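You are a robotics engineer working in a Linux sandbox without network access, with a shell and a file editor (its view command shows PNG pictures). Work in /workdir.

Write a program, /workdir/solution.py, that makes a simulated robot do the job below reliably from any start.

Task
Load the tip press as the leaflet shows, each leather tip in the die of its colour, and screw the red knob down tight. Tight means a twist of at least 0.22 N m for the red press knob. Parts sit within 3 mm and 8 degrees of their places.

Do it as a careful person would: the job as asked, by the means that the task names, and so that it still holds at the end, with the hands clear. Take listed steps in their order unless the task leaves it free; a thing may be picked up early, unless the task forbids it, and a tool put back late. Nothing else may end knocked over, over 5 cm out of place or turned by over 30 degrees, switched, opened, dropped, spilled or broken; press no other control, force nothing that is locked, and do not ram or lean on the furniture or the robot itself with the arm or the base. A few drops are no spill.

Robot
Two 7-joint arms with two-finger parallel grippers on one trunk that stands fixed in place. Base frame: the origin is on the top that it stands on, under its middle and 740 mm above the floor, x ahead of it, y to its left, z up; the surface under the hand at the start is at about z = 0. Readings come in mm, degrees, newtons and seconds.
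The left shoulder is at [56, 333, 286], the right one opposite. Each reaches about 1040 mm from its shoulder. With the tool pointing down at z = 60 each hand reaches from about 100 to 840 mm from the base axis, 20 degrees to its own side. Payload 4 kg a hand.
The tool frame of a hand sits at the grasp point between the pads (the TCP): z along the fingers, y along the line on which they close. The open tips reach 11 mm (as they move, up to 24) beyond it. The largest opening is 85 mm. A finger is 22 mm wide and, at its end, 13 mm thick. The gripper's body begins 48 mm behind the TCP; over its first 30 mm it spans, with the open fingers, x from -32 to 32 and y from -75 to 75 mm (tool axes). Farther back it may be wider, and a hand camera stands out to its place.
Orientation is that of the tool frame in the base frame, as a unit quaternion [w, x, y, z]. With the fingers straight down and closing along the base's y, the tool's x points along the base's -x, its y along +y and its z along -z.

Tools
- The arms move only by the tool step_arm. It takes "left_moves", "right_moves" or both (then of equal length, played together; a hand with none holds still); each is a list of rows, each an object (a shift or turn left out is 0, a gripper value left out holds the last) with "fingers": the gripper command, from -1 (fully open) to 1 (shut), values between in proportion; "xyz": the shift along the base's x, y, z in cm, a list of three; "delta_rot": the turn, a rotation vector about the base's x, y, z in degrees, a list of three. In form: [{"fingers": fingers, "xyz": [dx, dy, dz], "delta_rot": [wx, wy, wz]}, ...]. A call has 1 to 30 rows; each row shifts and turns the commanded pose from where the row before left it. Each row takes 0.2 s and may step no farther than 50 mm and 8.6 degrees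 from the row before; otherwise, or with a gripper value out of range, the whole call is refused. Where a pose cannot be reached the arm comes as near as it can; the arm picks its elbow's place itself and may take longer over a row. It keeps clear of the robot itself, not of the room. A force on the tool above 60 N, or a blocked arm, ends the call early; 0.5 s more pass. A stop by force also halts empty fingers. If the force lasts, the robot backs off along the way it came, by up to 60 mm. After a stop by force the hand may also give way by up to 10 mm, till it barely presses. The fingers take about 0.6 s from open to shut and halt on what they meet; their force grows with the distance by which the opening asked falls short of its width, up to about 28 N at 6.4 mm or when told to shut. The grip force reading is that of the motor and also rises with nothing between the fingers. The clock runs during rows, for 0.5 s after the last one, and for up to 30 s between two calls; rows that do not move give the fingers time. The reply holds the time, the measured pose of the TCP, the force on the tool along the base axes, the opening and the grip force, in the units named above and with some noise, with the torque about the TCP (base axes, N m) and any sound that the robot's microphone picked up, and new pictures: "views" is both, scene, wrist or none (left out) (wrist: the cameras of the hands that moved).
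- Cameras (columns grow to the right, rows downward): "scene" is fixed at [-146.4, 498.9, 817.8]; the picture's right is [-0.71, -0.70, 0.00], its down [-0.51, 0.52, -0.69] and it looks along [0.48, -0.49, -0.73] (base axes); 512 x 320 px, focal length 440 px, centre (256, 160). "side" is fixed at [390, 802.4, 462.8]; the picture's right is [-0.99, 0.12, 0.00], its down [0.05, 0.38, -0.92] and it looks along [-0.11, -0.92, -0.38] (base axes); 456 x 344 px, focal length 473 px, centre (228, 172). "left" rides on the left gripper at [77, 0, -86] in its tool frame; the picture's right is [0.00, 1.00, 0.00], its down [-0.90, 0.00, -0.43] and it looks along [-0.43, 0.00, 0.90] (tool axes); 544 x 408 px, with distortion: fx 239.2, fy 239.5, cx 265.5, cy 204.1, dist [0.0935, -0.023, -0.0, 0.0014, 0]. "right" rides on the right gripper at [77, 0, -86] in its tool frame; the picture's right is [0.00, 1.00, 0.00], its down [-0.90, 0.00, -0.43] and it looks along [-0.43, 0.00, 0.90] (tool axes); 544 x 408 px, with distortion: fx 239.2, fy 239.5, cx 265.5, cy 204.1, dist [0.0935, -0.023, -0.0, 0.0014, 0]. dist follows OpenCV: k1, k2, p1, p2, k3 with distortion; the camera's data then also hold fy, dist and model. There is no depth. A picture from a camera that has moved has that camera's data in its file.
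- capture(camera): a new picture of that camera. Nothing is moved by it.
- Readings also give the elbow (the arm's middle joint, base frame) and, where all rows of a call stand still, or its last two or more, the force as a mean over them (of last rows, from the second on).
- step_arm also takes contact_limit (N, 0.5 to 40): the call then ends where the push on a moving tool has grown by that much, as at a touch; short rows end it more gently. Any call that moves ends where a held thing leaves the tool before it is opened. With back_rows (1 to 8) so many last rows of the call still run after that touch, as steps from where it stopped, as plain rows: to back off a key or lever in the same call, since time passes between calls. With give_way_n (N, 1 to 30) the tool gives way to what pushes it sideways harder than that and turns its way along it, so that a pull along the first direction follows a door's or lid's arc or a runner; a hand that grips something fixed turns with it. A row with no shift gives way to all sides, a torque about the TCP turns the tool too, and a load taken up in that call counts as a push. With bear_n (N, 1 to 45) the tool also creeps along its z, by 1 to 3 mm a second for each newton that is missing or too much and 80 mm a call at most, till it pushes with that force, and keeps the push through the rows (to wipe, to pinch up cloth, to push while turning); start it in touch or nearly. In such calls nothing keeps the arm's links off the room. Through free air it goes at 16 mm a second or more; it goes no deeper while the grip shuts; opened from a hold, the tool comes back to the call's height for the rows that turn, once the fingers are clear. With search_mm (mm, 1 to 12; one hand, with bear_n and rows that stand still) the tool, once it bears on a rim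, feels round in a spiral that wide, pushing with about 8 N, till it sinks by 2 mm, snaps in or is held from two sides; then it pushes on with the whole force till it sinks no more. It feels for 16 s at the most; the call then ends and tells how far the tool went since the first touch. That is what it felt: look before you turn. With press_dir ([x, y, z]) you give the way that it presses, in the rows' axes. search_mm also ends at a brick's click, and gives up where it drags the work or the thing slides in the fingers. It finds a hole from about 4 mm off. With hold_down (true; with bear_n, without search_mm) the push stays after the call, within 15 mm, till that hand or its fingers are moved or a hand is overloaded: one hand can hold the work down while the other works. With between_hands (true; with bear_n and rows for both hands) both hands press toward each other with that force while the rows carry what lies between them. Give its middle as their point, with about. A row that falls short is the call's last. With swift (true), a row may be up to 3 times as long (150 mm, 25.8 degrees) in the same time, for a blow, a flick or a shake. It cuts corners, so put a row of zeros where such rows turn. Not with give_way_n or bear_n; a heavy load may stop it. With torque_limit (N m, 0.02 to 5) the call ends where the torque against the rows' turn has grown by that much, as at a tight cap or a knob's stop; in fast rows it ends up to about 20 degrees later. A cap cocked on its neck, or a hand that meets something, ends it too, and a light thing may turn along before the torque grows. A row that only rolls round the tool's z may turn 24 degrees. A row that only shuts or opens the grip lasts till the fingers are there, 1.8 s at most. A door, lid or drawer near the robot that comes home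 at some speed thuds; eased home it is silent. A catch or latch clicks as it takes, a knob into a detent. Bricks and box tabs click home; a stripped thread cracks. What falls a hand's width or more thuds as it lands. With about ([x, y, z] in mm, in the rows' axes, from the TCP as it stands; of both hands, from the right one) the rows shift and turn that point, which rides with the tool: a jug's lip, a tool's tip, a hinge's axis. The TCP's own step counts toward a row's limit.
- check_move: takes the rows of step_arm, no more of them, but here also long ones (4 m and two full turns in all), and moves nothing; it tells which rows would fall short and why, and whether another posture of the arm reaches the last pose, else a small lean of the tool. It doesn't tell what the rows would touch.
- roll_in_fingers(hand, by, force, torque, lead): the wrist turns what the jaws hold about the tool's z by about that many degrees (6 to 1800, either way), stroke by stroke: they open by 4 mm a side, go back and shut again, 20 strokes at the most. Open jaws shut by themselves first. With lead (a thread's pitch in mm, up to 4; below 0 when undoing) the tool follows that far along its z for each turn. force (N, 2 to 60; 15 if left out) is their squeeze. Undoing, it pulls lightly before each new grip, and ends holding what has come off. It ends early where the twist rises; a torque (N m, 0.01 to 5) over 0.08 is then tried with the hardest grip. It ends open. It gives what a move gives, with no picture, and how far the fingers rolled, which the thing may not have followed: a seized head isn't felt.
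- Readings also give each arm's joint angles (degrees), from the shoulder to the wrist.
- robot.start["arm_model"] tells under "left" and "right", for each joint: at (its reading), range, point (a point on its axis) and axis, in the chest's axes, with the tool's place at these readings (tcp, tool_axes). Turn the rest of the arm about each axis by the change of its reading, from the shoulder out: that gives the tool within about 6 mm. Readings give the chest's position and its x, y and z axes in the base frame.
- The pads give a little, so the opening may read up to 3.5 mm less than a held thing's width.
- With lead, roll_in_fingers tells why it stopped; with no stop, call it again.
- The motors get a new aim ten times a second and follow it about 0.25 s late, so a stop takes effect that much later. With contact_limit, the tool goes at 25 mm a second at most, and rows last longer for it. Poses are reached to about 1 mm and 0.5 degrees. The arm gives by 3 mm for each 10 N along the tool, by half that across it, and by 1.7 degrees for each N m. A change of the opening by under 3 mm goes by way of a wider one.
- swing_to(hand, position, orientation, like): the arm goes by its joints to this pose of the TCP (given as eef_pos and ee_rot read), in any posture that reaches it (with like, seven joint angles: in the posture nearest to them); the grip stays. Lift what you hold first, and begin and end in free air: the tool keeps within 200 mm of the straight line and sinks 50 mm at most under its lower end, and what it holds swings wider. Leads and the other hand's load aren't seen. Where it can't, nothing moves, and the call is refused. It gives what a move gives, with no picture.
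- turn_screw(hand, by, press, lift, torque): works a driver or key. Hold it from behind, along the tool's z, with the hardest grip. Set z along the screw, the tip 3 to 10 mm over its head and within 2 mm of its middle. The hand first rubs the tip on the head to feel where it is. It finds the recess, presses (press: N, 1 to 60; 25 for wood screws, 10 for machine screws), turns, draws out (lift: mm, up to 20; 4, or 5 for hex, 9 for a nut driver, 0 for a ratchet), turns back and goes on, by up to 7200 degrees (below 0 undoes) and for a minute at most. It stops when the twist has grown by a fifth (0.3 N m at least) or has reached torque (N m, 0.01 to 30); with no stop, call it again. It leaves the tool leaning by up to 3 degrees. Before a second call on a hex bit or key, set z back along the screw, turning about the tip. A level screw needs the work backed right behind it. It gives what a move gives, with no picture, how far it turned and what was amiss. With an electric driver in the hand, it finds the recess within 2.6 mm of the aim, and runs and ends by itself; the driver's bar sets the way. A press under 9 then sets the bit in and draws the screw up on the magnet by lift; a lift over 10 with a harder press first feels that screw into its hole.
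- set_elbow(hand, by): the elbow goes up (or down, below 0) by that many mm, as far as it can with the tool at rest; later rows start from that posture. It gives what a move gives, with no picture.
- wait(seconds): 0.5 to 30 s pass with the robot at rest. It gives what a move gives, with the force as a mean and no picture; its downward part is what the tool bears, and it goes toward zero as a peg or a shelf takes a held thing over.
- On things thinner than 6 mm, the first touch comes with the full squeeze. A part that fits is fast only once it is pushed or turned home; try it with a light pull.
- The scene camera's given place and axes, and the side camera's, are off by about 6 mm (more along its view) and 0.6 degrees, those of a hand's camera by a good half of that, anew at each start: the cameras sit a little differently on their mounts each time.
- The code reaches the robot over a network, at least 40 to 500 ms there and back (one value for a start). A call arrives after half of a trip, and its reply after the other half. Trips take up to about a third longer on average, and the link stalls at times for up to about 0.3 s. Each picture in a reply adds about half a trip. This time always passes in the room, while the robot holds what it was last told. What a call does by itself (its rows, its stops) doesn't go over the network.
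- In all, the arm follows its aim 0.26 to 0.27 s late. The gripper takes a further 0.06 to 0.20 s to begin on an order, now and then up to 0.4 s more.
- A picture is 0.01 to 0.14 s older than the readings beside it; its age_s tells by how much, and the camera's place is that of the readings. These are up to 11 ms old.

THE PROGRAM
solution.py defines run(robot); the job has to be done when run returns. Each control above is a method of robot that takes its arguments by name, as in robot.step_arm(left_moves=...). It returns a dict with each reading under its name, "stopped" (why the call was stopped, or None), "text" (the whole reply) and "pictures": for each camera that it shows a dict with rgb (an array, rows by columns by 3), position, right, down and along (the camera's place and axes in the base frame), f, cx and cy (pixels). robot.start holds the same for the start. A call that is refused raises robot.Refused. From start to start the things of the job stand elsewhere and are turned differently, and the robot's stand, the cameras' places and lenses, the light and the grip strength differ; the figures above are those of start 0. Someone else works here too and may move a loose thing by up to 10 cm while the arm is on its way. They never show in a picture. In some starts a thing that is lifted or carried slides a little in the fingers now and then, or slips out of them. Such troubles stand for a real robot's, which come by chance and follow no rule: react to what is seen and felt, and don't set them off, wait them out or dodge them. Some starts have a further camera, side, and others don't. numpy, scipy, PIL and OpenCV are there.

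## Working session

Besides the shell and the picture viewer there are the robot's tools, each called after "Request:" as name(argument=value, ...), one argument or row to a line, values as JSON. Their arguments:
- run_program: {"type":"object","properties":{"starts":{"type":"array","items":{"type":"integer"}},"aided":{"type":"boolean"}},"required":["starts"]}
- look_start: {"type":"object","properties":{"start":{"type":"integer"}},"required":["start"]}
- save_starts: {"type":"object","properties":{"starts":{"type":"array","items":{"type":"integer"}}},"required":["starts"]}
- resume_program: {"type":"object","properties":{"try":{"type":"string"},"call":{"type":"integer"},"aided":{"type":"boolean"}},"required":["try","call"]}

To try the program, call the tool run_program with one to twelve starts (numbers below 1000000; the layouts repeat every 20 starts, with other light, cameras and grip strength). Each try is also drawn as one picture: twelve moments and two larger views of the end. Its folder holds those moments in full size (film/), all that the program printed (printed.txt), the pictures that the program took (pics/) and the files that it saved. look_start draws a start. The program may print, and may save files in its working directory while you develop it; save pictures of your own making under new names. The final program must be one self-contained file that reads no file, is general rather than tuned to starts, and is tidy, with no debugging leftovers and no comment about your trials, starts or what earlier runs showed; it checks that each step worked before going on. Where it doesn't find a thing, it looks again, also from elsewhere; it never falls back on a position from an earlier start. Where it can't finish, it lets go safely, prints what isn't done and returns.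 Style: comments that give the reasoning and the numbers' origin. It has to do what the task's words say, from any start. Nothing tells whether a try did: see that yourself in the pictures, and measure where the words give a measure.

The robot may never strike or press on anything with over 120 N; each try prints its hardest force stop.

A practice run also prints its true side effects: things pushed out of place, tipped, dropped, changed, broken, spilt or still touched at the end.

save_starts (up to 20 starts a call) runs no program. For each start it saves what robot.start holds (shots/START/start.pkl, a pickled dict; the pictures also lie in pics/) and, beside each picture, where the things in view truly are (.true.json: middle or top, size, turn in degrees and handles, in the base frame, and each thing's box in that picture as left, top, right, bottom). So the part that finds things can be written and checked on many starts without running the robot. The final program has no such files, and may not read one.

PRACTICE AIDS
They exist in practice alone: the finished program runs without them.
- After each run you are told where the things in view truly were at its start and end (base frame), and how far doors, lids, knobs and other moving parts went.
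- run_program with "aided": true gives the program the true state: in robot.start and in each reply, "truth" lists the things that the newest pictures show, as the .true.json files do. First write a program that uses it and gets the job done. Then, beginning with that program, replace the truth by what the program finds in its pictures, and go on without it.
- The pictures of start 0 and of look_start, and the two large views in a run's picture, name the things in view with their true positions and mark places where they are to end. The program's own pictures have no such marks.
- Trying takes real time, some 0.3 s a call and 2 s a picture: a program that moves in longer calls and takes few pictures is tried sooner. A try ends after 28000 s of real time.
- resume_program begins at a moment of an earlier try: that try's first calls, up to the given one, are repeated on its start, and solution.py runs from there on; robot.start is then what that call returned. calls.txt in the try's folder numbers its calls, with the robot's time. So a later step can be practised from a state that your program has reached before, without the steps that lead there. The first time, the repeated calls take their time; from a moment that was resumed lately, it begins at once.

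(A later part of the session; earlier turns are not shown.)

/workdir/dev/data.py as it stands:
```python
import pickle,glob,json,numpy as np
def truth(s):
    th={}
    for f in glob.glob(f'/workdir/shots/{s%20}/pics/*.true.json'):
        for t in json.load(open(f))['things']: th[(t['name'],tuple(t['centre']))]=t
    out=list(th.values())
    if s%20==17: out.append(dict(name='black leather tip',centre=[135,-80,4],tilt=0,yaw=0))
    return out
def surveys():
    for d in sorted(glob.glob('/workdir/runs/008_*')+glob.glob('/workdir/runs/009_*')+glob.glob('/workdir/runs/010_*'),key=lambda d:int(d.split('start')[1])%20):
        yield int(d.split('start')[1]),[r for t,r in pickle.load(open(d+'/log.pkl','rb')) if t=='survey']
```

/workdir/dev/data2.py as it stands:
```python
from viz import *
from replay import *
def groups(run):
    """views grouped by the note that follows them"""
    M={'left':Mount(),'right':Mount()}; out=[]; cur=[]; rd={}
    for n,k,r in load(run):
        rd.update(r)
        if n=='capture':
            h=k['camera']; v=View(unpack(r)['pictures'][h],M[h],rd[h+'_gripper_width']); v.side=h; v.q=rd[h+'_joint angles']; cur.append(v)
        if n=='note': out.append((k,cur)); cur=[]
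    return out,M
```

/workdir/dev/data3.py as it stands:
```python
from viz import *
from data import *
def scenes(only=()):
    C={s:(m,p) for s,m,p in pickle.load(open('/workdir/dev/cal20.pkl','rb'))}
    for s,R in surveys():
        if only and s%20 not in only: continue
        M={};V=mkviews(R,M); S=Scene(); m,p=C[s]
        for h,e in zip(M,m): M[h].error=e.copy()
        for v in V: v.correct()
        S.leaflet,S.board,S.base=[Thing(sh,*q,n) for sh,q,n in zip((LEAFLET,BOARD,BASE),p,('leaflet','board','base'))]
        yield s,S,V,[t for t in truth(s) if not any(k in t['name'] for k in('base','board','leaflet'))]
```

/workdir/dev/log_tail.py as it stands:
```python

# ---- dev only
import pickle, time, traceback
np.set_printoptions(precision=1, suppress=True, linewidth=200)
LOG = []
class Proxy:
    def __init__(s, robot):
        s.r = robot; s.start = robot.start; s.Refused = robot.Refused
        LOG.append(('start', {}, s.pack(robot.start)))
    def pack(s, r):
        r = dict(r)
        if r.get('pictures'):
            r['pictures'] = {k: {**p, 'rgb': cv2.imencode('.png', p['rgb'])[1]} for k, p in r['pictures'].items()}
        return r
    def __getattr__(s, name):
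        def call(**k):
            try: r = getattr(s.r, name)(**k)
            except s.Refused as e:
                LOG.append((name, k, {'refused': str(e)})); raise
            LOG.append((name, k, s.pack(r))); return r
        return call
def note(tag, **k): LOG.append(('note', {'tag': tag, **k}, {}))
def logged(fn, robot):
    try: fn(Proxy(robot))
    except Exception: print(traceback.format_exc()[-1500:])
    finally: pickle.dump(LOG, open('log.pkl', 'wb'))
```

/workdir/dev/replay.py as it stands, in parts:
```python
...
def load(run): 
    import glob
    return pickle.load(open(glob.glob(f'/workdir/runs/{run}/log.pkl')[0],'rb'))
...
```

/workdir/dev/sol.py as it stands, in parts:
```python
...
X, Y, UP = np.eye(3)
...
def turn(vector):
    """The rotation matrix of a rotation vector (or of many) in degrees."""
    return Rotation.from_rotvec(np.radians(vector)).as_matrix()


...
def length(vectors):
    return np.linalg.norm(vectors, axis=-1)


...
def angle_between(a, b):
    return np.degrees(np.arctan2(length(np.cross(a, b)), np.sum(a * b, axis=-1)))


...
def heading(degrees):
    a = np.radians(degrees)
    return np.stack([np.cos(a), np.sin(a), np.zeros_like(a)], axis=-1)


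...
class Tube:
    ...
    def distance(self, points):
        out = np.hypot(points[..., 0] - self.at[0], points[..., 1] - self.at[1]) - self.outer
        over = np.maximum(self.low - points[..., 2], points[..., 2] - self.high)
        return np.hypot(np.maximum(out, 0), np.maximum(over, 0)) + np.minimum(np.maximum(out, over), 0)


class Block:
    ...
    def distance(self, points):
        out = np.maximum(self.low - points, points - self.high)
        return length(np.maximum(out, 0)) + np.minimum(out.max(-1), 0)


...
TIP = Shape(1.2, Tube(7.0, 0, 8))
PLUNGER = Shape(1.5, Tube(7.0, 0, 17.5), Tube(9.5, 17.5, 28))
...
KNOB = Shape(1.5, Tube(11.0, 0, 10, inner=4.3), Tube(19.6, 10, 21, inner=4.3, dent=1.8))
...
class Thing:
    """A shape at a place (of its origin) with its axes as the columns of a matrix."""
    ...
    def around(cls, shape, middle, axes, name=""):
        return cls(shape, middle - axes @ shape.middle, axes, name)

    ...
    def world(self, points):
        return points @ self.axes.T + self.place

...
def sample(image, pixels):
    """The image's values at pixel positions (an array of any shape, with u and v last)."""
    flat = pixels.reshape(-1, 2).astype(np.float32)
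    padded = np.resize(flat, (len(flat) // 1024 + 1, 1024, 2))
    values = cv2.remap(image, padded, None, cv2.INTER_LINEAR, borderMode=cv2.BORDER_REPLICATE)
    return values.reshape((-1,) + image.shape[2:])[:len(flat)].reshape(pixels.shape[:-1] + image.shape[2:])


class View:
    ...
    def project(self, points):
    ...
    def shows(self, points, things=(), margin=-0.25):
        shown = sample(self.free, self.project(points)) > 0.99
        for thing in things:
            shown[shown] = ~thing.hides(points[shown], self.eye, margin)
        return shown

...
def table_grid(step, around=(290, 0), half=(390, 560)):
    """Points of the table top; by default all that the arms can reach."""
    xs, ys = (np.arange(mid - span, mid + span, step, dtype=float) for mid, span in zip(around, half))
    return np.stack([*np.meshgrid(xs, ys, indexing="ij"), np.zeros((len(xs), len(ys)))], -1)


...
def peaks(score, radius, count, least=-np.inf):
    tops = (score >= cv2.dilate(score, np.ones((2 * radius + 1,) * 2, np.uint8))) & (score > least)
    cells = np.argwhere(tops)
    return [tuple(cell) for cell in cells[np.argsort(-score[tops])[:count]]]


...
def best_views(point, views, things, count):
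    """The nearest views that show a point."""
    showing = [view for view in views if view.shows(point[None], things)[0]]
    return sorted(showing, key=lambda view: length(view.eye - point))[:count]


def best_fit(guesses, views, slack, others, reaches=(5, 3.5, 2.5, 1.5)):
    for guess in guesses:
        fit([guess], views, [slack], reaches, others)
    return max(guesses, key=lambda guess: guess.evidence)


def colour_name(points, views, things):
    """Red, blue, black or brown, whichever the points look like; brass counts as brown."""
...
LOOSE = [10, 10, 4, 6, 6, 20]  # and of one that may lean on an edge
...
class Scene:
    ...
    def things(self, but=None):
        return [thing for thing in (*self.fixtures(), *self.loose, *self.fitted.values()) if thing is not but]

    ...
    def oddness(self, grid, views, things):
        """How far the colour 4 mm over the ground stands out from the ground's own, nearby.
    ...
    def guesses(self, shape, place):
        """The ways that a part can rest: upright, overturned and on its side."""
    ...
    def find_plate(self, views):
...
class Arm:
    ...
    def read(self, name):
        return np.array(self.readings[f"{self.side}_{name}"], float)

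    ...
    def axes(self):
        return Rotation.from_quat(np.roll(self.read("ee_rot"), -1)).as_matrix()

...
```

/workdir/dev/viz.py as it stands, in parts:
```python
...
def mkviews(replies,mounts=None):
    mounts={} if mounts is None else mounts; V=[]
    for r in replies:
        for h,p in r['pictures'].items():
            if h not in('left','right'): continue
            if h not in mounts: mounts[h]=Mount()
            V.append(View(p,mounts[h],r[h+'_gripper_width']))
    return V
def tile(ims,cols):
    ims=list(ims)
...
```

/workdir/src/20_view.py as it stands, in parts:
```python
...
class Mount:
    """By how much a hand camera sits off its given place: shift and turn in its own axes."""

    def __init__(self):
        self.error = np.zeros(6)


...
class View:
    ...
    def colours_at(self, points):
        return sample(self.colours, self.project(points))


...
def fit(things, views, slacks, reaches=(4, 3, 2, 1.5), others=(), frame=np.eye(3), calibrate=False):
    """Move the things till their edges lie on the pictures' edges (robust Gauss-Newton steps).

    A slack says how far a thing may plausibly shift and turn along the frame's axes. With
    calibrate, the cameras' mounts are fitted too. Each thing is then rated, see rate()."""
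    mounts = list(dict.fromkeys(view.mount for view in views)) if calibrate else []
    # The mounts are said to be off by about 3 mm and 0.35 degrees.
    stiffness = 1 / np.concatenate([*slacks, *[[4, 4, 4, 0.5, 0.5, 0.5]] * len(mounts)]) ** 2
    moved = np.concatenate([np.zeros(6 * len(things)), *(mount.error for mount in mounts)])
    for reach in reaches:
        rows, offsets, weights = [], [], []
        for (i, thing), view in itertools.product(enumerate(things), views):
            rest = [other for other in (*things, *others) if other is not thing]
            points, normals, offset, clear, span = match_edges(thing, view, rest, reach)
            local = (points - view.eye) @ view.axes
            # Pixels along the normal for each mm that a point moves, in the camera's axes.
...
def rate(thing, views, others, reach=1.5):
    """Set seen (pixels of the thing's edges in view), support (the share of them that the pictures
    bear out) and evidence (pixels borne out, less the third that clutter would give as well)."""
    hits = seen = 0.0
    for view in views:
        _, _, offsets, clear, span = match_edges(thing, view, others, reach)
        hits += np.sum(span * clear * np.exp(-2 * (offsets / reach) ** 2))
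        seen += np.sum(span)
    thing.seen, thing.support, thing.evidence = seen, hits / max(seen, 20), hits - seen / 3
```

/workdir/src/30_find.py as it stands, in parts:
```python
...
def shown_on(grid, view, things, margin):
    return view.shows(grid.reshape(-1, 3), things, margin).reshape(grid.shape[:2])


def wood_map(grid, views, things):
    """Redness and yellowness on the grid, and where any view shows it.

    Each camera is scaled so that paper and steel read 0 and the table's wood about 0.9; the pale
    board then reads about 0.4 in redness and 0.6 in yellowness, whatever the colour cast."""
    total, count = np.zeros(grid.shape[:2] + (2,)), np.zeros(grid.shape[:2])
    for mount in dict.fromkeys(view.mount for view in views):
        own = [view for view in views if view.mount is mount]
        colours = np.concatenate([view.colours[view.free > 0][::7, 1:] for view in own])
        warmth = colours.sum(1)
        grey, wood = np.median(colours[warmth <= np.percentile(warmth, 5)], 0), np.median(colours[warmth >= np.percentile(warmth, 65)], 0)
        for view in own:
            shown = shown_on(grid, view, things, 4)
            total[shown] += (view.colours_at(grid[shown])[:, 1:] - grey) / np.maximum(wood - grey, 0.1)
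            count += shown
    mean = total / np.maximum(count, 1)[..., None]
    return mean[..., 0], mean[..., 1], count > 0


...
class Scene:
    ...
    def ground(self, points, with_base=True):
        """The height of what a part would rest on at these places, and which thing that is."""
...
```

View /workdir/pics/a.png

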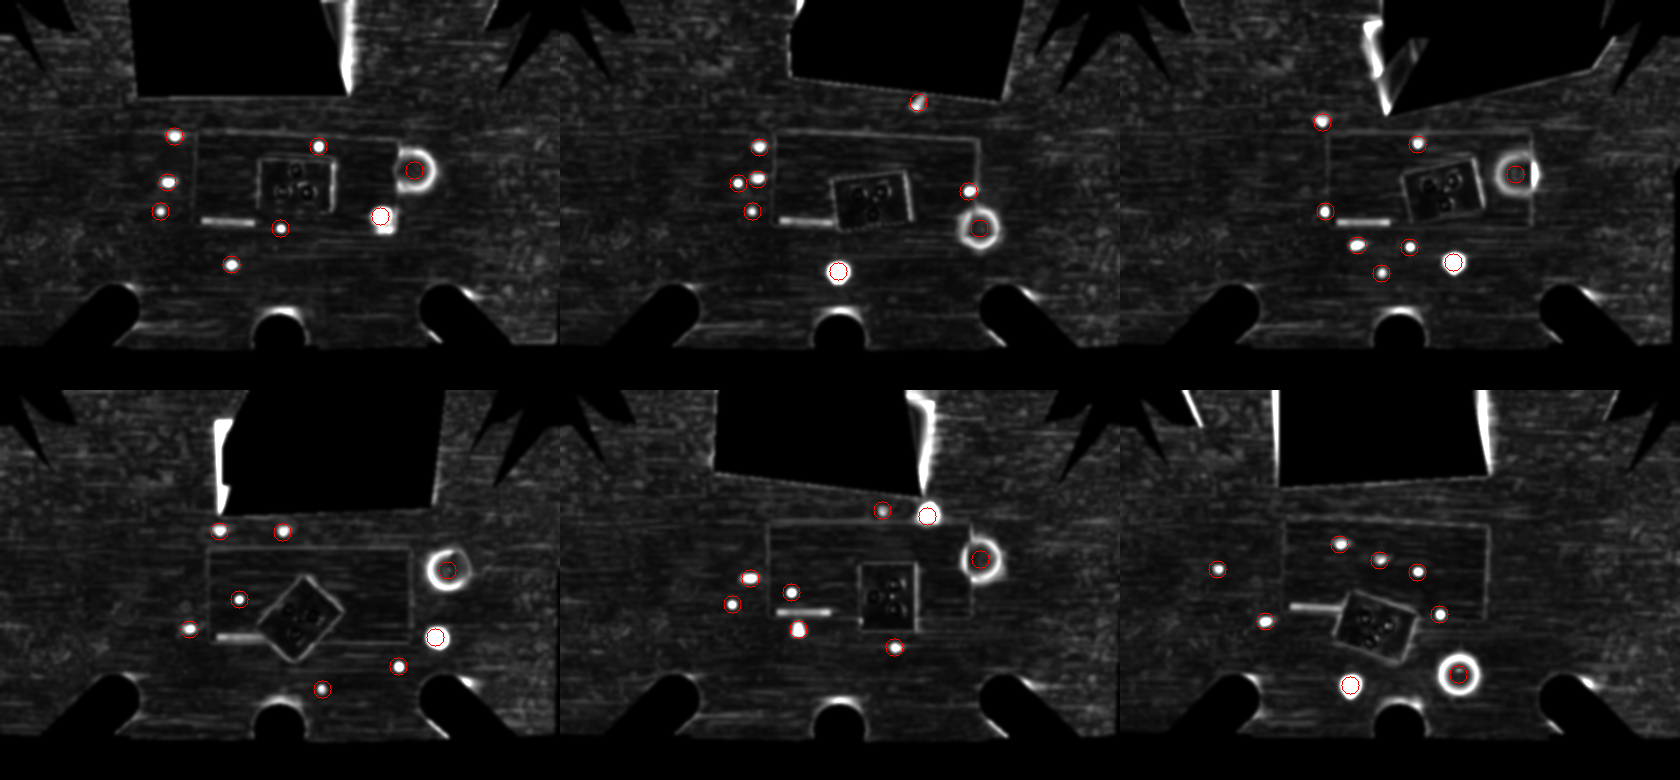

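```bash
cd /workdir/dev && cat > t13.py <<'EOF'
from data3 import *
import time
np.set_printoptions(precision=2,suppress=True,linewidth=200)
rows=[]
def interior(part,views,others):
    P=part.world(part.shape.points); C=[]
    for v in views:
        px=v.project(P[v.shows(P,others)])
        if len(px)<5: continue
        c=v.project(part.middle); q=c+(px-c)*np.linspace(.15,.7,len(px))[np.random.RandomState(0).permutation(len(px)),None]
        o=c+(px-c)*2.2; o=o[sample(v.free,o)>.99]
        g=np.median(sample(v.colours,o),0) if len(o) else np.zeros(3)
        C.append(np.c_[sample(v.colours,q),sample(v.colours,q)[:,0]-g[0]])
    return np.percentile(np.vstack(C),[20,50,80],0) if C else np.zeros((3,4))
for s,S,V,T in scenes():
    p=S.find_plate(V); g=[t for t in T if 'plate' in t['name']][0]
    print(s,'plate',None if p is None else (p.middle-g['centre'],round(p.support,2)),end=' | ')
    known=S.things()+([p] if p else [])
    odd,grid=S.oddness(table_grid(2.0),V,known)
    streak=np.max([np.minimum(np.roll(odd,d,(0,1)),np.roll(odd,-d,(0,1))) for d in np.round(13*heading(np.arange(0,180,15))[:,:2]).astype(int)],0)
    blob=odd-streak
    for cell in peaks(blob,5,20,0.03):
        place=grid[cell]; close=best_views(place,V,known,4)
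        if not close: continue
        tr=[t for t in T if length(np.subtract(t['centre'],place)[:2])<(22 if 'knob' in t['name'] else 14)]
        others=[t for t in known if t.distance(place)<120 and t is not S.board]
        red=colour_name(place[None],close,others)=='red'
        part=best_fit([g for sh in([KNOB] if red else [TIP,PLUNGER]) for g in S.guesses(sh,place)],close,LOOSE,others)
        rows.append(dict(s=s,place=place,odd=odd[cell],blob=blob[cell],n=len(close),truth=tr[0] if tr else None,shape={TIP:'tip',PLUNGER:'plunger',KNOB:'knob'}[part.shape],mid=part.middle,tilt=angle_between(part.axis,UP),sup=part.support,ev=part.evidence,seen=part.seen,col=interior(part,close,others)))
    miss=[t['name'] for t in T if 'plate' not in t['name'] and not any(r['truth'] is t for r in rows)]
    print(len([r for r in rows if r['s']==s]),miss,flush=True)
pickle.dump(rows,open('cand.pkl','wb'))
EOF
time python3 t13.py
cat > t14.py <<'EOF'
import pickle,numpy as np
np.set_printoptions(precision=2,suppress=True,linewidth=200)
R=pickle.load(open('cand.pkl','rb'))
for nm in('blue','brown','black','plunger','knob'):
    A=[r for r in R if r['truth'] and nm in r['truth']['name']]
    print(nm,len(A),'blob',np.percentile([r['blob'] for r in A],[0,10,50]),'sup',np.percentile([r['sup'] for r in A],[0,10,50]),'ev',np.percentile([r['ev'] for r in A],[0,10,50]))
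    C=np.array([r['col'][1] for r in A]); print('    median col lo',C.min(0),'hi',C.max(0),'80% dark hi',np.array([r['col'][2,3] for r in A]).max().round(2))
    for r in A:
        t=r['truth']; dt=abs(r['tilt']-t.get('tilt',0)); dt=min(dt,180-dt) if 'tip' in t['name'] and 'knob' not in t['name'] else dt
        if r['shape'] not in t['name'] or dt>15 or np.linalg.norm(r['mid']-t['centre'])>5: print('    BAD',r['s'],t['centre'],t.get('tilt'),r['shape'],r['mid'],round(r['tilt']),round(r['sup'],2),round(r['ev']),r['n'])
F=[r for r in R if not r['truth']]
print(len(F))
for r in F:
    if r['sup']>.4: print('F',r['s'],r['place'].round(),r['shape'],'blob %.2f sup %.2f ev %.0f n%d'%(r['blob'],r['sup'],r['ev'],r['n']),r['col'][1],r['col'][2,3].round(2))
EOF
python3 t14.py
```

```text
20 plate (array([-1.34, -0.44,  0.69]), np.float64(0.75)) | 20 []
21 plate (array([0.  , 0.71, 0.18]), np.float64(0.7)) | 20 []
22 plate (array([ 0.33,  0.43, -0.03]), np.float64(0.75)) | 20 []
23 plate (array([ 0.01, -0.86, -0.59]), np.float64(0.79)) | 20 []
24 plate None | 20 []
5 plate (array([ 0.66, -0.68,  1.28]), np.float64(0.82)) | 20 []
26 plate (array([-0.08,  0.18, -0.07]), np.float64(0.75)) | 20 []
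27 plate (array([-0.06, -1.21,  0.47]), np.float64(0.63)) | 20 []
28 plate (array([ 0.53, -1.14, -1.26]), np.float64(0.81)) | 20 []
29 plate None | 20 []
30 plate (array([-0.46,  0.16,  0.73]), np.float64(0.75)) | 20 []
11 plate None | 20 []
32 plate (array([ 0.17, -0.88, -1.22]), np.float64(0.78)) | 20 []
33 plate (array([ 0.12,  0.18, -0.14]), np.float64(0.79)) | 20 []
34 plate (array([-0.39, -0.76, -0.59]), np.float64(0.77)) | 20 []
35 plate (array([-0.09,  0.26,  0.27]), np.float64(0.78)) | 20 []
36 plate (array([ 0.13, -0.09, -0.68]), np.float64(0.73)) | 20 []
37 plate (array([-0.17, -0.3 , -0.34]), np.float64(0.77)) | 20 []
38 plate (array([ 0.15,  0.37, -0.99]), np.float64(0.69)) | 20 []
39 plate (array([-0.04, -0.36, -0.64]), np.float64(0.72)) | 20 ['brass plunger']
blue 20 blob [0.25 0.26 0.27] sup [0.81 0.83 0.87] ev [ 85.45  97.35 132.78]
    median col lo [ 4.67 -0.4  -0.28 -0.25] hi [ 5.02 -0.3  -0.21  0.24] 80% dark hi 0.26
brown 19 blob [0.09 0.1  0.14] sup [0.72 0.77 0.8 ] ev [ 71.68  77.43 109.6 ]
    median col lo [ 4.46  0.25  0.38 -0.36] hi [4.95 0.51 0.49 0.15] 80% dark hi 0.17
black 20 blob [0.23 0.23 0.24] sup [0.71 0.79 0.84] ev [ 75.96  89.97 128.02]
    median col lo [ 3.82 -0.01 -0.01 -1.01] hi [ 4.39  0.22  0.1  -0.48] 80% dark hi -0.44
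plunger 59 blob [0.12 0.14 0.21] sup [0.46 0.56 0.7 ] ev [ 17.71  95.75 135.21]
    median col lo [ 4.3   0.02  0.13 -0.42] hi [5.48 0.33 0.62 0.66] 80% dark hi 0.78
    BAD 22 [473.0, -159.0, 9.0] 82 tip [ 464.27 -151.13    5.43] 85 0.46 18 3
    BAD 26 [105.0, 249.0, 9.0] 82 plunger [113.73 243.1   14.06] 167 0.48 70 3
    BAD 30 [200.0, 82.0, 9.0] 82 plunger [189.3   80.36   4.24] 81 0.49 85 4
    BAD 33 [263.0, -71.0, 23.0] 0 plunger [262.31 -71.14  26.71] 173 0.54 131 4
    BAD 39 [186.0, 215.0, 9.0] 82 plunger [190.94 222.75   9.57] 82 0.63 135 3
knob 46 blob [0.23 0.24 0.27] sup [0.24 0.34 0.57] ev [-71.72   2.47 156.87]
    median col lo [ 3.71  0.46  0.02 -0.68] hi [ 4.78  1.07  0.18 -0.09] 80% dark hi 0.07
    BAD 21 [237.0, -256.0, 20.0] 0 knob [ 243.65 -265.03   26.22] 90 0.34 2 4
    BAD 22 [136.0, 2.0, 11.0] 0 knob [131.46   1.98  11.48] 24 0.57 201 4
    BAD 23 [180.0, 123.0, 20.0] 0 knob [190.65 117.09  28.27] 93 0.4 33 3
    BAD 23 [180.0, 123.0, 20.0] 0 knob [169.6  119.57  15.65] 43 0.31 -12 3
    BAD 24 [154.0, -108.0, 11.0] 0 knob [ 151.22 -110.01   11.96] 16 0.67 217 3
    BAD 24 [154.0, -108.0, 11.0] 0 knob [ 153.65 -111.86    8.77] 15 0.6 159 3
    BAD 5 [75.0, 99.0, 11.0] 0 knob [71.08 98.84 17.63] 160 0.31 -13 3
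    BAD 5 [75.0, 99.0, 11.0] 0 knob [82.71 95.08  9.21] 22 0.42 58 4
    BAD 26 [234.0, 156.0, 20.0] 0 knob [239.19 152.41  14.13] 24 0.46 115 4
    BAD 26 [234.0, 156.0, 20.0] 0 knob [234.38 159.68  18.62] 15 0.56 218 4
    BAD 27 [129.0, -130.0, 11.0] 0 knob [ 113.32 -135.09   18.75] 74 0.36 14 3
    BAD 27 [129.0, -130.0, 11.0] 0 knob [ 131.33 -140.39    8.71] 160 0.34 3 3
    BAD 28 [183.0, -312.0, 11.0] 0 knob [ 181.32 -315.39    9.33] 20 0.67 157 2
    BAD 28 [183.0, -312.0, 11.0] 0 knob [ 182.08 -321.08   18.69] 79 0.38 16 2
    BAD 29 [133.0, 20.0, 11.0] 0 knob [128.9   21.39  13.39] 26 0.42 71 4
    BAD 30 [426.0, -177.0, 14.0] 30 knob [ 431.89 -178.35   15.5 ] 160 0.43 59 3
    BAD 11 [153.0, 138.0, 11.0] 0 knob [150.7  140.45  10.99] 21 0.6 180 3
    BAD 32 [305.0, 101.0, 20.0] 0 knob [309.29 115.7   31.91] 96 0.24 -72 4
    BAD 32 [305.0, 101.0, 20.0] 0 knob [307.48  94.52  14.38] 27 0.48 133 4
    BAD 33 [115.0, -186.0, 11.0] 0 knob [ 113.18 -189.1    14.65] 24 0.49 109 3
    BAD 34 [223.0, -201.0, 20.0] 0 knob [ 227.05 -202.     18.33] 18 0.48 126 4
    BAD 35 [233.0, -309.0, 11.0] 0 knob [ 231.99 -320.37   19.32] 85 0.28 -29 3
    BAD 36 [88.0, 98.0, 11.0] 0 knob [83.44 98.89  9.87] 27 0.54 144 3
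    BAD 37 [228.0, -247.0, 11.0] 0 knob [ 230.49 -251.2    10.68] 22 0.45 105 4
    BAD 37 [228.0, -247.0, 11.0] 0 knob [ 224.68 -248.13   11.06] 18 0.58 187 4
    BAD 39 [92.0, -99.0, 11.0] 0 knob [ 87.71 -99.65  10.56] 26 0.57 157 3
236
F 20 [ 514. -136.    4.] tip blob 0.17 sup 0.42 ev 11 n3 [ 4.72  0.05  0.12 -0.06] 0.09
F 20 [ 218. -218.   13.] plunger blob 0.17 sup 0.50 ev 77 n4 [5.11 0.11 0.2  0.35] 0.46
F 20 [  92. -376.    4.] plunger blob 0.14 sup 0.43 ev 6 n1 [ 3.58  0.28  0.35 -0.73] -0.62
F 20 [   6. -310.    4.] plunger blob 0.11 sup 0.73 ev 48 n1 [5.02 0.05 0.03 0.37] 0.37
F 20 [ 370. -244.    4.] plunger blob 0.10 sup 0.40 ev 20 n4 [ 4.31  0.22  0.29 -0.77] -0.18
F 20 [678. -90.   4.] plunger blob 0.10 sup 0.43 ev 22 n3 [5.32 0.21 0.14 0.31] 0.44
F 20 [234.  58.  13.] plunger blob 0.09 sup 0.48 ev 78 n4 [5.41 0.11 0.17 0.24] 0.25
F 20 [ 308. -240.    4.] plunger blob 0.09 sup 0.43 ev 45 n4 [ 4.32  0.18  0.18 -0.59] -0.39
F 21 [ 678. -140.    4.] plunger blob 0.27 sup 0.47 ev 20 n2 [ 4.18  0.27  0.35 -0.66] 0.1
F 21 [ 662. -160.    4.] tip blob 0.17 sup 0.43 ev 7 n2 [5.18 0.01 0.01 0.27] 0.71
F 21 [  92. -376.    4.] plunger blob 0.12 sup 0.52 ev 8 n1 [ 3.89  0.28  0.36 -0.87] -0.8
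F 21 [654. 258.   4.] tip blob 0.11 sup 0.61 ev 10 n1 [ 4.36  0.25  0.35 -0.48] -0.35
F 21 [ -12. -332.    4.] plunger blob 0.10 sup 0.71 ev 31 n1 [5.06 0.05 0.02 0.41] 0.43
F 21 [234. 114.  13.] plunger blob 0.08 sup 0.46 ev 69 n4 [5.27 0.03 0.09 0.24] 0.3
F 21 [104. 298.   4.] plunger blob 0.07 sup 0.53 ev 21 n2 [ 4.28  0.21  0.2  -0.51] -0.42
F 21 [ 194. -100.    4.] plunger blob 0.07 sup 0.68 ev 19 n2 [ 4.28  0.21  0.24 -0.58] -0.39
F 22 [  94. -374.    4.] plunger blob 0.12 sup 0.54 ev 10 n1 [ 3.69  0.33  0.5  -0.91] -0.79
F 22 [  -4. -322.    4.] tip blob 0.10 sup 0.86 ev 21 n1 [5.03 0.08 0.12 0.41] 0.42
F 22 [238. 106.  13.] plunger blob 0.09 sup 0.52 ev 104 n4 [ 5.44 -0.    0.12  0.23] 0.23
F 22 [234.  22.  13.] plunger blob 0.08 sup 0.48 ev 79 n4 [5.32 0.04 0.14 0.29] 0.4
F 22 [ 200. -246.    4.] plunger blob 0.08 sup 0.55 ev 26 n3 [ 4.74  0.13  0.22 -0.11] 0.23
F 22 [104. 298.   4.] tip blob 0.07 sup 0.47 ev 13 n2 [ 4.33  0.23  0.35 -0.37] -0.32
F 22 [  12. -304.    4.] plunger blob 0.07 sup 0.60 ev 37 n1 [4.98 0.1  0.14 0.34] 0.39
F 22 [ 248. -142.   13.] plunger blob 0.06 sup 0.54 ev 31 n4 [ 4.53  0.12  0.26 -0.52] 0.32
F 23 [  96. -374.    4.] plunger blob 0.18 sup 0.55 ev 18 n2 [ 3.24  0.34  0.48 -1.18] -0.97
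F 23 [186.  74.  13.] plunger blob 0.11 sup 0.52 ev 108 n4 [5.35 0.06 0.16 0.38] 0.43
F 23 [184. 166.  13.] plunger blob 0.10 sup 0.51 ev 76 n3 [5.34 0.05 0.16 0.44] 0.46
F 23 [   0. -318.    4.] plunger blob 0.10 sup 0.73 ev 31 n1 [4.98 0.09 0.11 0.46] 0.47
F 23 [306. -84.  13.] plunger blob 0.09 sup 0.42 ev 30 n3 [ 4.33  0.17  0.34 -0.46] -0.28
F 23 [ 484. -286.    4.] tip blob 0.08 sup 0.43 ev 15 n3 [5.01 0.07 0.12 0.57] 0.62
F 24 [626.  64.   4.] plunger blob 0.23 sup 0.49 ev 26 n2 [ 4.86  0.06  0.07 -0.01] 0.45
F 24 [460.  26.   4.] tip blob 0.22 sup 0.56 ev 45 n4 [5.12 0.04 0.06 0.5 ] 0.58
F 24 [538.  42.   4.] tip blob 0.17 sup 0.41 ev 10 n3 [ 5.11  0.05  0.06 -0.07] 0.02
F 24 [  94. -374.    4.] plunger blob 0.13 sup 0.58 ev 11 n1 [ 3.41  0.33  0.46 -1.02] -0.88
F 24 [234.  28.  13.] plunger blob 0.11 sup 0.45 ev 64 n4 [5.35 0.03 0.11 0.24] 0.25
F 24 [234. 114.  13.] plunger blob 0.09 sup 0.46 ev 74 n4 [5.33 0.03 0.11 0.27] 0.43
F 24 [ 594. -424.    4.] plunger blob 0.08 sup 0.43 ev 6 n1 [5.18 0.05 0.07 0.73] 0.75
F 24 [ 282. -166.   13.] tip blob 0.07 sup 0.58 ev 29 n4 [ 4.36  0.16  0.25 -0.54] -0.19
F 24 [   6. -310.    4.] plunger blob 0.07 sup 0.75 ev 49 n1 [ 4.5   0.25  0.31 -0.4 ] -0.36
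F 5 [ 194. -164.   13.] tip blob 0.25 sup 0.85 ev 98 n3 [ 4.62  0.37  0.45 -0.37] -0.34
F 5 [650. 506.   4.] plunger blob 0.23 sup 0.76 ev 9 n1 [4.74 0.07 0.21 0.45] 0.49
F 5 [108. 300.   4.] tip blob 0.18 sup 0.49 ev 18 n2 [ 3.76  0.3   0.4  -0.42] -0.34
F 5 [ 102. -368.    4.] plunger blob 0.16 sup 0.45 ev 15 n2 [ 3.52  0.33  0.37 -0.72] -0.6
F 5 [408. 176.   4.] tip blob 0.16 sup 0.43 ev 15 n3 [5.05 0.04 0.1  0.  ] 0.2
F 5 [ 552. -246.    4.] tip blob 0.15 sup 0.48 ev 14 n2 [4.96 0.06 0.11 0.01] 0.11
F 5 [152.  16.  13.] plunger blob 0.11 sup 0.43 ev 61 n4 [5.19 0.07 0.15 0.27] 0.31
F 5 [640. 124.   4.] tip blob 0.10 sup 0.42 ev 7 n2 [ 4.55  0.06  0.15 -0.26] -0.06
F 26 [564. 238.   4.] tip blob 0.24 sup 0.52 ev 17 n2 [5.12 0.04 0.08 0.01] 0.03
F 26 [ 584. -174.    4.] tip blob 0.21 sup 0.51 ev 14 n2 [4.75 0.04 0.11 0.23] 0.69
F 26 [  -2. -320.    4.] plunger blob 0.10 sup 0.73 ev 41 n1 [5.24 0.06 0.06 0.46] 0.47
F 26 [306. -34.  13.] tip blob 0.09 sup 0.40 ev 8 n4 [ 4.6   0.14  0.29 -0.3 ] -0.19
F 26 [184. 126.  13.] plunger blob 0.09 sup 0.53 ev 71 n3 [5.37 0.05 0.13 0.25] 0.25
F 26 [106. 298.   4.] tip blob 0.09 sup 0.48 ev 15 n2 [ 4.31  0.25  0.35 -0.34] -0.28
F 26 [184. 216.  13.] plunger blob 0.08 sup 0.50 ev 69 n3 [5.35 0.04 0.13 0.38] 0.4
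F 26 [528. 234.   4.] knob blob 0.07 sup 0.61 ev 91 n2 [ 5.08  0.06  0.08 -0.05] 0.06
F 27 [ 100. -372.    4.] plunger blob 0.23 sup 0.52 ev 26 n2 [ 3.22  0.24  0.39 -1.14] -1.0
F 27 [106. 296.   4.] plunger blob 0.21 sup 0.43 ev 21 n2 [ 3.41  0.31  0.42 -0.77] -0.66
F 27 [ 572. -170.    4.] tip blob 0.20 sup 0.43 ev 8 n2 [4.88 0.   0.1  0.3 ] 0.61
F 27 [650. 498.   4.] plunger blob 0.18 sup 0.72 ev 9 n1 [4.71 0.05 0.15 0.35] 0.37
F 27 [ 278. -144.    4.] tip blob 0.10 sup 0.59 ev 18 n2 [ 4.31  0.09  0.15 -0.35] 0.15
F 27 [ 638. -408.    4.] tip blob 0.09 sup 0.43 ev 3 n1 [ 4.43  0.21  0.34 -0.19] -0.15
F 27 [ 292. -142.    4.] tip blob 0.09 sup 0.57 ev 17 n2 [ 4.    0.19  0.25 -0.6 ] -0.23
F 28 [610. 110.   4.] tip blob 0.26 sup 0.46 ev 10 n2 [5.04 0.02 0.08 0.35] 0.58
F 28 [  96. -374.    4.] plunger blob 0.17 sup 0.48 ev 19 n2 [ 3.66  0.32  0.48 -0.59] -0.51
F 28 [ -10. -330.    4.] plunger blob 0.11 sup 0.71 ev 33 n1 [4.97 0.06 0.1  0.42] 0.43
F 28 [186. 114.  13.] plunger blob 0.08 sup 0.53 ev 70 n3 [5.21 0.03 0.14 0.38] 0.44
F 28 [  10. -306.    4.] plunger blob 0.08 sup 0.60 ev 38 n1 [4.95 0.07 0.11 0.38] 0.4
F 28 [108. 302.   4.] tip blob 0.07 sup 0.57 ev 24 n2 [ 4.09  0.24  0.31 -0.38] -0.31
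F 29 [  94. -376.    4.] plunger blob 0.18 sup 0.54 ev 10 n1 [ 3.14  0.37  0.58 -1.3 ] -1.09
F 29 [ 506. -176.    4.] tip blob 0.17 sup 0.46 ev 18 n3 [5.03 0.05 0.11 0.42] 0.57
F 29 [234.  46.  13.] plunger blob 0.10 sup 0.49 ev 83 n4 [5.32 0.04 0.15 0.24] 0.27
F 29 [234. 132.  13.] plunger blob 0.10 sup 0.49 ev 90 n4 [5.28 0.03 0.15 0.26] 0.3
F 29 [   2. -316.    4.] plunger blob 0.10 sup 0.79 ev 41 n1 [ 4.44  0.26  0.37 -0.43] -0.41
F 30 [ 666. -142.    4.] plunger blob 0.19 sup 0.43 ev 19 n2 [ 4.07  0.12  0.17 -0.84] 0.12
F 30 [  94. -374.    4.] plunger blob 0.11 sup 0.46 ev 6 n1 [ 3.71  0.36  0.44 -0.76] -0.69
F 30 [234.  26.  13.] plunger blob 0.11 sup 0.44 ev 55 n4 [5.28 0.09 0.17 0.24] 0.26
F 30 [  -4. -322.    4.] plunger blob 0.11 sup 0.72 ev 41 n1 [4.9  0.11 0.1  0.47] 0.47
F 30 [234. 114.  12.] plunger blob 0.09 sup 0.46 ev 70 n4 [5.23 0.1  0.18 0.27] 0.5
F 30 [  12. -304.    4.] plunger blob 0.08 sup 0.60 ev 38 n1 [4.84 0.12 0.1  0.37] 0.42
F 30 [ 298. -268.    4.] tip blob 0.07 sup 0.57 ev 50 n4 [ 4.14  0.28  0.27 -0.52] -0.4
F 30 [678. 246.   4.] plunger blob 0.07 sup 0.51 ev 16 n1 [ 4.53  0.24  0.27 -0.66] -0.04
F 11 [ 640. -102.    4.] plunger blob 0.16 sup 0.43 ev 23 n3 [ 4.66  0.02  0.09 -0.12] 0.11
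F 11 [ 230. -152.   13.] plunger blob 0.12 sup 0.41 ev 43 n4 [5.06 0.09 0.24 0.25] 0.33
F 11 [368.  54.  12.] tip blob 0.09 sup 0.61 ev 28 n4 [ 4.48  0.11  0.29 -0.41] -0.32
F 11 [  -4. -322.    4.] plunger blob 0.08 sup 0.72 ev 30 n1 [5.06 0.04 0.07 0.43] 0.45
F 11 [234. 214.  12.] plunger blob 0.08 sup 0.42 ev 50 n4 [ 5.4  -0.01  0.09  0.3 ] 0.38
F 11 [  12. -304.    4.] plunger blob 0.08 sup 0.62 ev 40 n1 [4.99 0.05 0.07 0.34] 0.37
F 32 [ 648. -142.    4.] plunger blob 0.21 sup 0.43 ev 17 n2 [ 4.33  0.09  0.22 -0.07] -0.01
F 32 [ 482. -132.    4.] plunger blob 0.17 sup 0.41 ev 19 n3 [5.16 0.   0.06 0.55] 0.62
F 32 [  92. -376.    4.] plunger blob 0.17 sup 0.46 ev 6 n1 [ 3.36  0.28  0.49 -1.19] -0.98
F 32 [662. -88.   4.] plunger blob 0.12 sup 0.49 ev 38 n3 [ 4.87  0.01  0.06 -0.16] 0.07
F 32 [  10. -306.    4.] plunger blob 0.10 sup 0.73 ev 45 n1 [4.98 0.02 0.04 0.4 ] 0.41
F 32 [ 616. -534.    4.] plunger blob 0.09 sup 0.66 ev 9 n1 [ 3.53  0.06  0.12 -1.14] -1.13
F 32 [ 382. -254.    4.] tip blob 0.08 sup 0.72 ev 26 n2 [ 4.01  0.19  0.32 -0.56] -0.48
F 32 [246. 156.  13.] plunger blob 0.08 sup 0.46 ev 72 n4 [5.38 0.02 0.12 0.38] 0.39
F 32 [ 416. -252.    4.] plunger blob 0.07 sup 0.60 ev 15 n1 [5.02 0.   0.08 0.33] 0.36
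F 33 [  92. -376.    4.] plunger blob 0.16 sup 0.52 ev 8 n1 [ 3.19  0.34  0.48 -1.14] -1.03
F 33 [ 526. -158.    4.] plunger blob 0.16 sup 0.47 ev 26 n2 [5.02 0.03 0.05 0.08] 0.49
F 33 [  -4. -322.    4.] plunger blob 0.12 sup 0.72 ev 34 n1 [4.8  0.07 0.04 0.43] 0.44
F 33 [244.  64.  13.] plunger blob 0.09 sup 0.50 ev 88 n4 [5.22 0.03 0.12 0.22] 0.26
F 33 [434.  44.   4.] plunger blob 0.09 sup 0.59 ev 37 n2 [ 4.1   0.24  0.33 -0.48] 0.09
F 33 [238. 154.  13.] plunger blob 0.09 sup 0.49 ev 67 n4 [5.32 0.02 0.12 0.24] 0.26
F 33 [658. 266.   4.] plunger blob 0.09 sup 0.52 ev 18 n1 [ 4.57  0.18  0.27 -0.69] -0.09
F 33 [394.  12.  28.] plunger blob 0.07 sup 0.54 ev 56 n3 [ 4.04 -0.3  -0.24 -0.56] -0.16
F 34 [ 592. -220.    4.] plunger blob 0.24 sup 0.53 ev 31 n2 [4.74 0.08 0.15 0.22] 0.28
F 34 [586. 190.   4.] tip blob 0.22 sup 0.43 ev 7 n3 [ 4.46  0.24  0.39 -0.09] -0.08
F 34 [678. 434.   4.] plunger blob 0.20 sup 0.58 ev 19 n1 [ 3.91  0.19  0.27 -0.69] -0.14
F 34 [  96. -374.    4.] plunger blob 0.20 sup 0.52 ev 18 n2 [ 3.34  0.35  0.46 -1.12] -0.83
F 34 [ 428. -232.    4.] tip blob 0.15 sup 0.47 ev 19 n3 [5.13 0.06 0.08 0.56] 0.67
F 34 [  -2. -320.    4.] plunger blob 0.11 sup 0.71 ev 39 n1 [5.04 0.09 0.09 0.4 ] 0.41
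F 34 [618. 408.   4.] plunger blob 0.10 sup 0.51 ev 15 n1 [ 3.98  0.19  0.29 -0.67] -0.01
F 34 [196.  56.  12.] plunger blob 0.10 sup 0.49 ev 89 n4 [5.39 0.05 0.11 0.24] 0.26
F 34 [ 542. -218.    4.] plunger blob 0.09 sup 0.46 ev 23 n2 [ 4.81  0.04  0.1  -0.23] -0.16
F 35 [644. 136.   4.] tip blob 0.21 sup 0.47 ev 10 n2 [ 4.84  0.07  0.1  -0.05] 0.56
F 35 [  94. -374.    4.] plunger blob 0.12 sup 0.52 ev 8 n1 [ 3.54  0.31  0.42 -1.06] -0.95
F 35 [  -4. -322.    4.] plunger blob 0.11 sup 0.72 ev 40 n1 [5.02 0.06 0.06 0.41] 0.42
F 35 [234.  26.  13.] plunger blob 0.09 sup 0.43 ev 51 n4 [5.25 0.06 0.13 0.2 ] 0.21
F 35 [234. 114.  13.] plunger blob 0.08 sup 0.45 ev 65 n4 [5.22 0.07 0.13 0.21] 0.41
F 35 [  12. -304.    4.] plunger blob 0.08 sup 0.54 ev 31 n1 [5.   0.07 0.06 0.39] 0.41
F 36 [672. 248.   4.] plunger blob 0.25 sup 0.50 ev 13 n1 [5.21 0.02 0.07 0.17] 0.22
F 36 [678. 428.   4.] plunger blob 0.20 sup 0.60 ev 19 n1 [ 3.81  0.17  0.29 -0.82] -0.06
F 36 [  94. -374.    4.] tip blob 0.16 sup 0.54 ev 7 n1 [ 3.33  0.29  0.42 -0.69] -0.58
F 36 [104. 296.   4.] tip blob 0.12 sup 0.50 ev 19 n2 [ 4.03  0.23  0.3  -0.46] -0.33
F 36 [624. 404.   4.] plunger blob 0.12 sup 0.64 ev 14 n1 [ 3.75  0.09  0.15 -0.88] -0.87
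F 36 [ 534. -178.    4.] tip blob 0.11 sup 0.47 ev 16 n3 [5.13 0.02 0.07 0.47] 0.53
F 36 [246. 206.  13.] plunger blob 0.09 sup 0.42 ev 48 n4 [5.36 0.01 0.12 0.3 ] 0.34
F 36 [ 568. -174.    4.] tip blob 0.09 sup 0.40 ev 5 n2 [ 4.66  0.03  0.11 -0.05] -0.01
F 37 [  92. -376.    4.] plunger blob 0.16 sup 0.53 ev 9 n1 [ 3.2   0.29  0.5  -1.1 ] -0.98
F 37 [234.  78.  13.] plunger blob 0.11 sup 0.50 ev 98 n4 [5.21 0.04 0.15 0.27] 0.3
F 37 [  10. -306.    4.] plunger blob 0.11 sup 0.73 ev 48 n1 [ 4.4   0.23  0.37 -0.25] -0.22
F 37 [ 408. -238.    4.] tip blob 0.10 sup 0.96 ev 14 n1 [ 4.92 -0.01  0.1   0.84] 0.84
F 37 [234. 166.  13.] plunger blob 0.09 sup 0.44 ev 60 n4 [5.23 0.05 0.15 0.44] 0.46
F 37 [60.  0.  4.] tip blob 0.09 sup 0.44 ev 25 n4 [ 3.78  0.27  0.39 -0.3 ] -0.19
F 37 [ 420. -158.    4.] tip blob 0.09 sup 0.64 ev 19 n2 [ 4.04  0.14  0.24 -0.23] 0.08
F 37 [354. -84.  13.] tip blob 0.09 sup 0.49 ev 15 n3 [ 4.33  0.11  0.31 -0.4 ] -0.32
F 38 [ 678. -106.    4.] plunger blob 0.25 sup 0.50 ev 43 n3 [ 5.15  0.03  0.05 -0.09] 0.08
F 38 [ 612. -534.    4.] tip blob 0.21 sup 0.87 ev 14 n1 [ 3.18  0.24  0.27 -1.38] -1.26
F 38 [  94. -376.    4.] plunger blob 0.17 sup 0.42 ev 6 n1 [ 3.53  0.3   0.46 -0.79] -0.66
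F 38 [ 508. -150.    4.] tip blob 0.16 sup 0.46 ev 16 n3 [5.22 0.03 0.06 0.05] 0.34
F 38 [ 538. -470.    4.] plunger blob 0.13 sup 0.52 ev 19 n1 [ 3.33  0.26  0.37 -1.23] -0.09
F 38 [   8. -308.    4.] plunger blob 0.12 sup 0.69 ev 47 n1 [5.28 0.05 0.04 0.39] 0.4
F 38 [104. 296.   4.] plunger blob 0.10 sup 0.44 ev 19 n2 [ 4.11  0.25  0.31 -0.47] -0.31
F 38 [234. 176.  13.] plunger blob 0.09 sup 0.47 ev 62 n4 [5.47 0.02 0.1  0.22] 0.23
F 38 [432.  14.   4.] tip blob 0.08 sup 0.69 ev 12 n1 [ 3.93  0.29  0.4  -0.53] -0.49
F 39 [106. 298.   4.] plunger blob 0.17 sup 0.47 ev 21 n2 [ 3.65  0.31  0.36 -0.62] -0.47
F 39 [436. 204.   4.] tip blob 0.15 sup 0.43 ev 15 n3 [ 5.04  0.04  0.06 -0.06] -0.05
F 39 [  98. -372.    4.] plunger blob 0.15 sup 0.60 ev 23 n2 [ 3.5   0.29  0.35 -1.02] -0.57
F 39 [594. 200.   4.] plunger blob 0.13 sup 0.44 ev 8 n1 [ 4.73  0.14  0.15 -0.41] -0.05
F 39 [ 502. -214.    4.] plunger blob 0.12 sup 0.41 ev 18 n2 [5.07 0.05 0.05 0.56] 0.67
F 39 [  -6. -324.    4.] plunger blob 0.10 sup 0.71 ev 28 n1 [5.03 0.08 0.06 0.4 ] 0.41
F 39 [184.  76.  12.] plunger blob 0.10 sup 0.49 ev 89 n4 [5.31 0.04 0.12 0.26] 0.31
F 39 [ 660. -184.    4.] plunger blob 0.10 sup 0.62 ev 47 n2 [ 4.73  0.05  0.07 -0.4 ] -0.02
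F 39 [308. -82.  13.] tip blob 0.08 sup 0.54 ev 18 n3 [ 4.29  0.15  0.22 -0.36] -0.02
F 39 [184. 162.  12.] plunger blob 0.08 sup 0.51 ev 77 n3 [5.34 0.04 0.1  0.23] 0.33
F 39 [ 346. -236.    4.] plunger blob 0.07 sup 0.53 ev 30 n2 [4.82 0.05 0.06 0.39] 0.61
real	2m48.352s
user	3m4.095s
sys	0m0.332s
```

```bash
cd /workdir && python3 - <<'EOF'
import re
p='src/20_view.py'; s=open(p).read()
s=s.replace('''    """By how much a hand camera sits off its given place: shift and turn in its own axes."""

    def __init__(self):
        self.error = np.zeros(6)
''','''    """What is learnt about one hand camera."""

    def __init__(self):
        self.error = np.zeros(6)  # how far it sits off its given place: shift and turn in its own axes
        self.grey = self.wood = np.zeros(3)  # how paper and the table look to it

    def balance(self, views):
        """In views of the whole table, the coolest twentieth is paper or steel, the warmest third wood."""
        colours = np.concatenate([view.colours[view.free > 0][::7] for view in views]) * [0, 1, 1]
        warmth = colours.sum(1)
        self.grey = np.median(colours[warmth <= np.percentile(warmth, 5)], 0)
        self.wood = np.median(colours[warmth >= np.percentile(warmth, 65)], 0) - self.grey
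''')
s=s.replace('''        return sample(self.colours, self.project(points))
''','''        return sample(self.colours, self.project(points)) - self.mount.grey
''')
s=s.replace('''    # The mounts are said to be off by about 3 mm and 0.35 degrees.
    stiffness = 1 / np.concatenate([*slacks, *[[4, 4, 4, 0.5, 0.5, 0.5]] * len(mounts)]) ** 2''','''    # The mounts are said to be off by about 3 mm, more along their view, and 0.35 degrees.
    stiffness = 1 / np.concatenate([*slacks, *[[4, 4, 7, 0.5, 0.5, 0.5]] * len(mounts)]) ** 2''')
open(p,'w').write(s)
p='src/30_find.py'; s=open(p).read()
a=s.index("    for mount in dict.fromkeys(view.mount for view in views):\n        own"); b=s.index("    mean = total /")
s=s[:a]+'''    for view in views:
        shown = shown_on(grid, view, things, 4)
        total[shown] += view.colours_at(grid[shown])[:, 1:] / np.maximum(view.mount.wood[1:], 0.1)
        count += shown
'''+s[b:]
open(p,'w').write(s)
p='dev/viz.py'; s=open(p).read()
s=s.replace("    return V\n","    for m in mounts.values():\n        if not m.wood.any(): m.balance([v for v in V if v.mount is m])\n    return V\n",1)
open(p,'w').write(s)
p='dev/data2.py'; s=open(p).read()
s=s.replace("    return out,M","    for m in M.values(): m.balance([v for v in out[0][1] if v.mount is m])\n    return out,M")
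open(p,'w').write(s)
EOF
./build.sh dev/log_tail.py dev/collect_tail.py; cd dev; cat > t15.py <<'EOF'
from data3 import *
np.set_printoptions(precision=2,suppress=True,linewidth=200)
R=pickle.load(open('cand.pkl','rb')); A={}
def stats(part,views,others):
    P=part.middle+0.6*(part.world(part.shape.points)-part.middle)
    C=np.vstack([v.colours_at(P[v.shows(P,others)]) for v in views])
    ring=part.middle*[1,1,0]+heading(np.arange(0,360,10.))*(part.shape.size+8); ring[:,2]=S.ground(ring)[0]
    G=np.vstack([v.colours_at(ring[v.shows(ring,others)]) for v in views])
    return np.r_[np.median(C,0)[1:],np.percentile(C[:,2],75),np.percentile(C[:,0],[25,50,75])-np.median(G[:,0])]
for s,S,V,T in scenes():
    for r in R:
        if r['s']!=s or r['sup']<.45 or r['ev']<40 or r['shape']=='knob': continue
        n=r['truth']['name'] if r['truth'] else 'false '+r['shape']
        part=Thing.around(TIP if r['shape']=='tip' else PLUNGER,r['mid'],np.eye(3) if r['tilt']<45 or r['tilt']>135 else turn(82*Y))
        A.setdefault(n,[]).append(stats(part,best_views(r['place'],V,S.things(),4),[S.base,S.leaflet,S.stand]))
for n,a in A.items():
    a=np.array(a); print(n,len(a)); print(np.percentile(a,[0,10,50,90,100],0))
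EOF
python3 t15.py
```

```text
blue leather tip 20
[[-0.37 -0.3  -0.29 -0.34 -0.28 -0.22]
 [-0.36 -0.29 -0.27 -0.32 -0.25 -0.19]
 [-0.34 -0.26 -0.25 -0.01  0.05  0.1 ]
 [-0.32 -0.24 -0.23  0.06  0.13  0.2 ]
 [-0.32 -0.23 -0.22  0.1   0.15  0.23]]
brass plunger 58
[[ 0.03  0.1   0.22 -0.61 -0.3  -0.15]
 [ 0.05  0.19  0.32 -0.52 -0.2  -0.01]
 [ 0.12  0.33  0.5  -0.31  0.14  0.34]
 [ 0.19  0.42  0.65  0.09  0.45  0.64]
 [ 0.27  0.47  0.68  0.25  0.61  0.66]]
black leather tip 20
[[ 0.02 -0.02 -0.01 -1.25 -1.12 -0.94]
 [ 0.03 -0.01  0.   -1.09 -1.   -0.9 ]
 [ 0.04  0.01  0.03 -0.83 -0.72 -0.65]
 [ 0.06  0.04  0.06 -0.72 -0.66 -0.52]
 [ 0.07  0.05  0.13 -0.7  -0.53 -0.47]]
false plunger 34
[[-0.32 -0.3  -0.15 -1.64 -0.86 -0.28]
 [ 0.03  0.05  0.14 -0.15 -0.04  0.18]
 [ 0.04  0.1   0.19  0.04  0.2   0.26]
 [ 0.12  0.18  0.3   0.2   0.32  0.36]
 [ 0.24  0.3   0.35  0.33  0.42  0.45]]
brown leather tip 19
[[ 0.28  0.34  0.34 -0.72 -0.38 -0.3 ]
 [ 0.28  0.36  0.37 -0.35 -0.15 -0.09]
 [ 0.33  0.39  0.4  -0.13 -0.06 -0.02]
 [ 0.36  0.41  0.44 -0.07  0.04  0.09]
 [ 0.36  0.42  0.51  0.01  0.11  0.23]]
false tip 3
[[ 0.04  0.05  0.06 -0.73 -0.43 -0.35]
 [ 0.08  0.09  0.11 -0.66 -0.42 -0.33]
 [ 0.23  0.23  0.3  -0.38 -0.37 -0.27]
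 [ 0.29  0.35  0.38  0.19  0.29  0.36]
 [ 0.31  0.38  0.4   0.33  0.46  0.52]]
```

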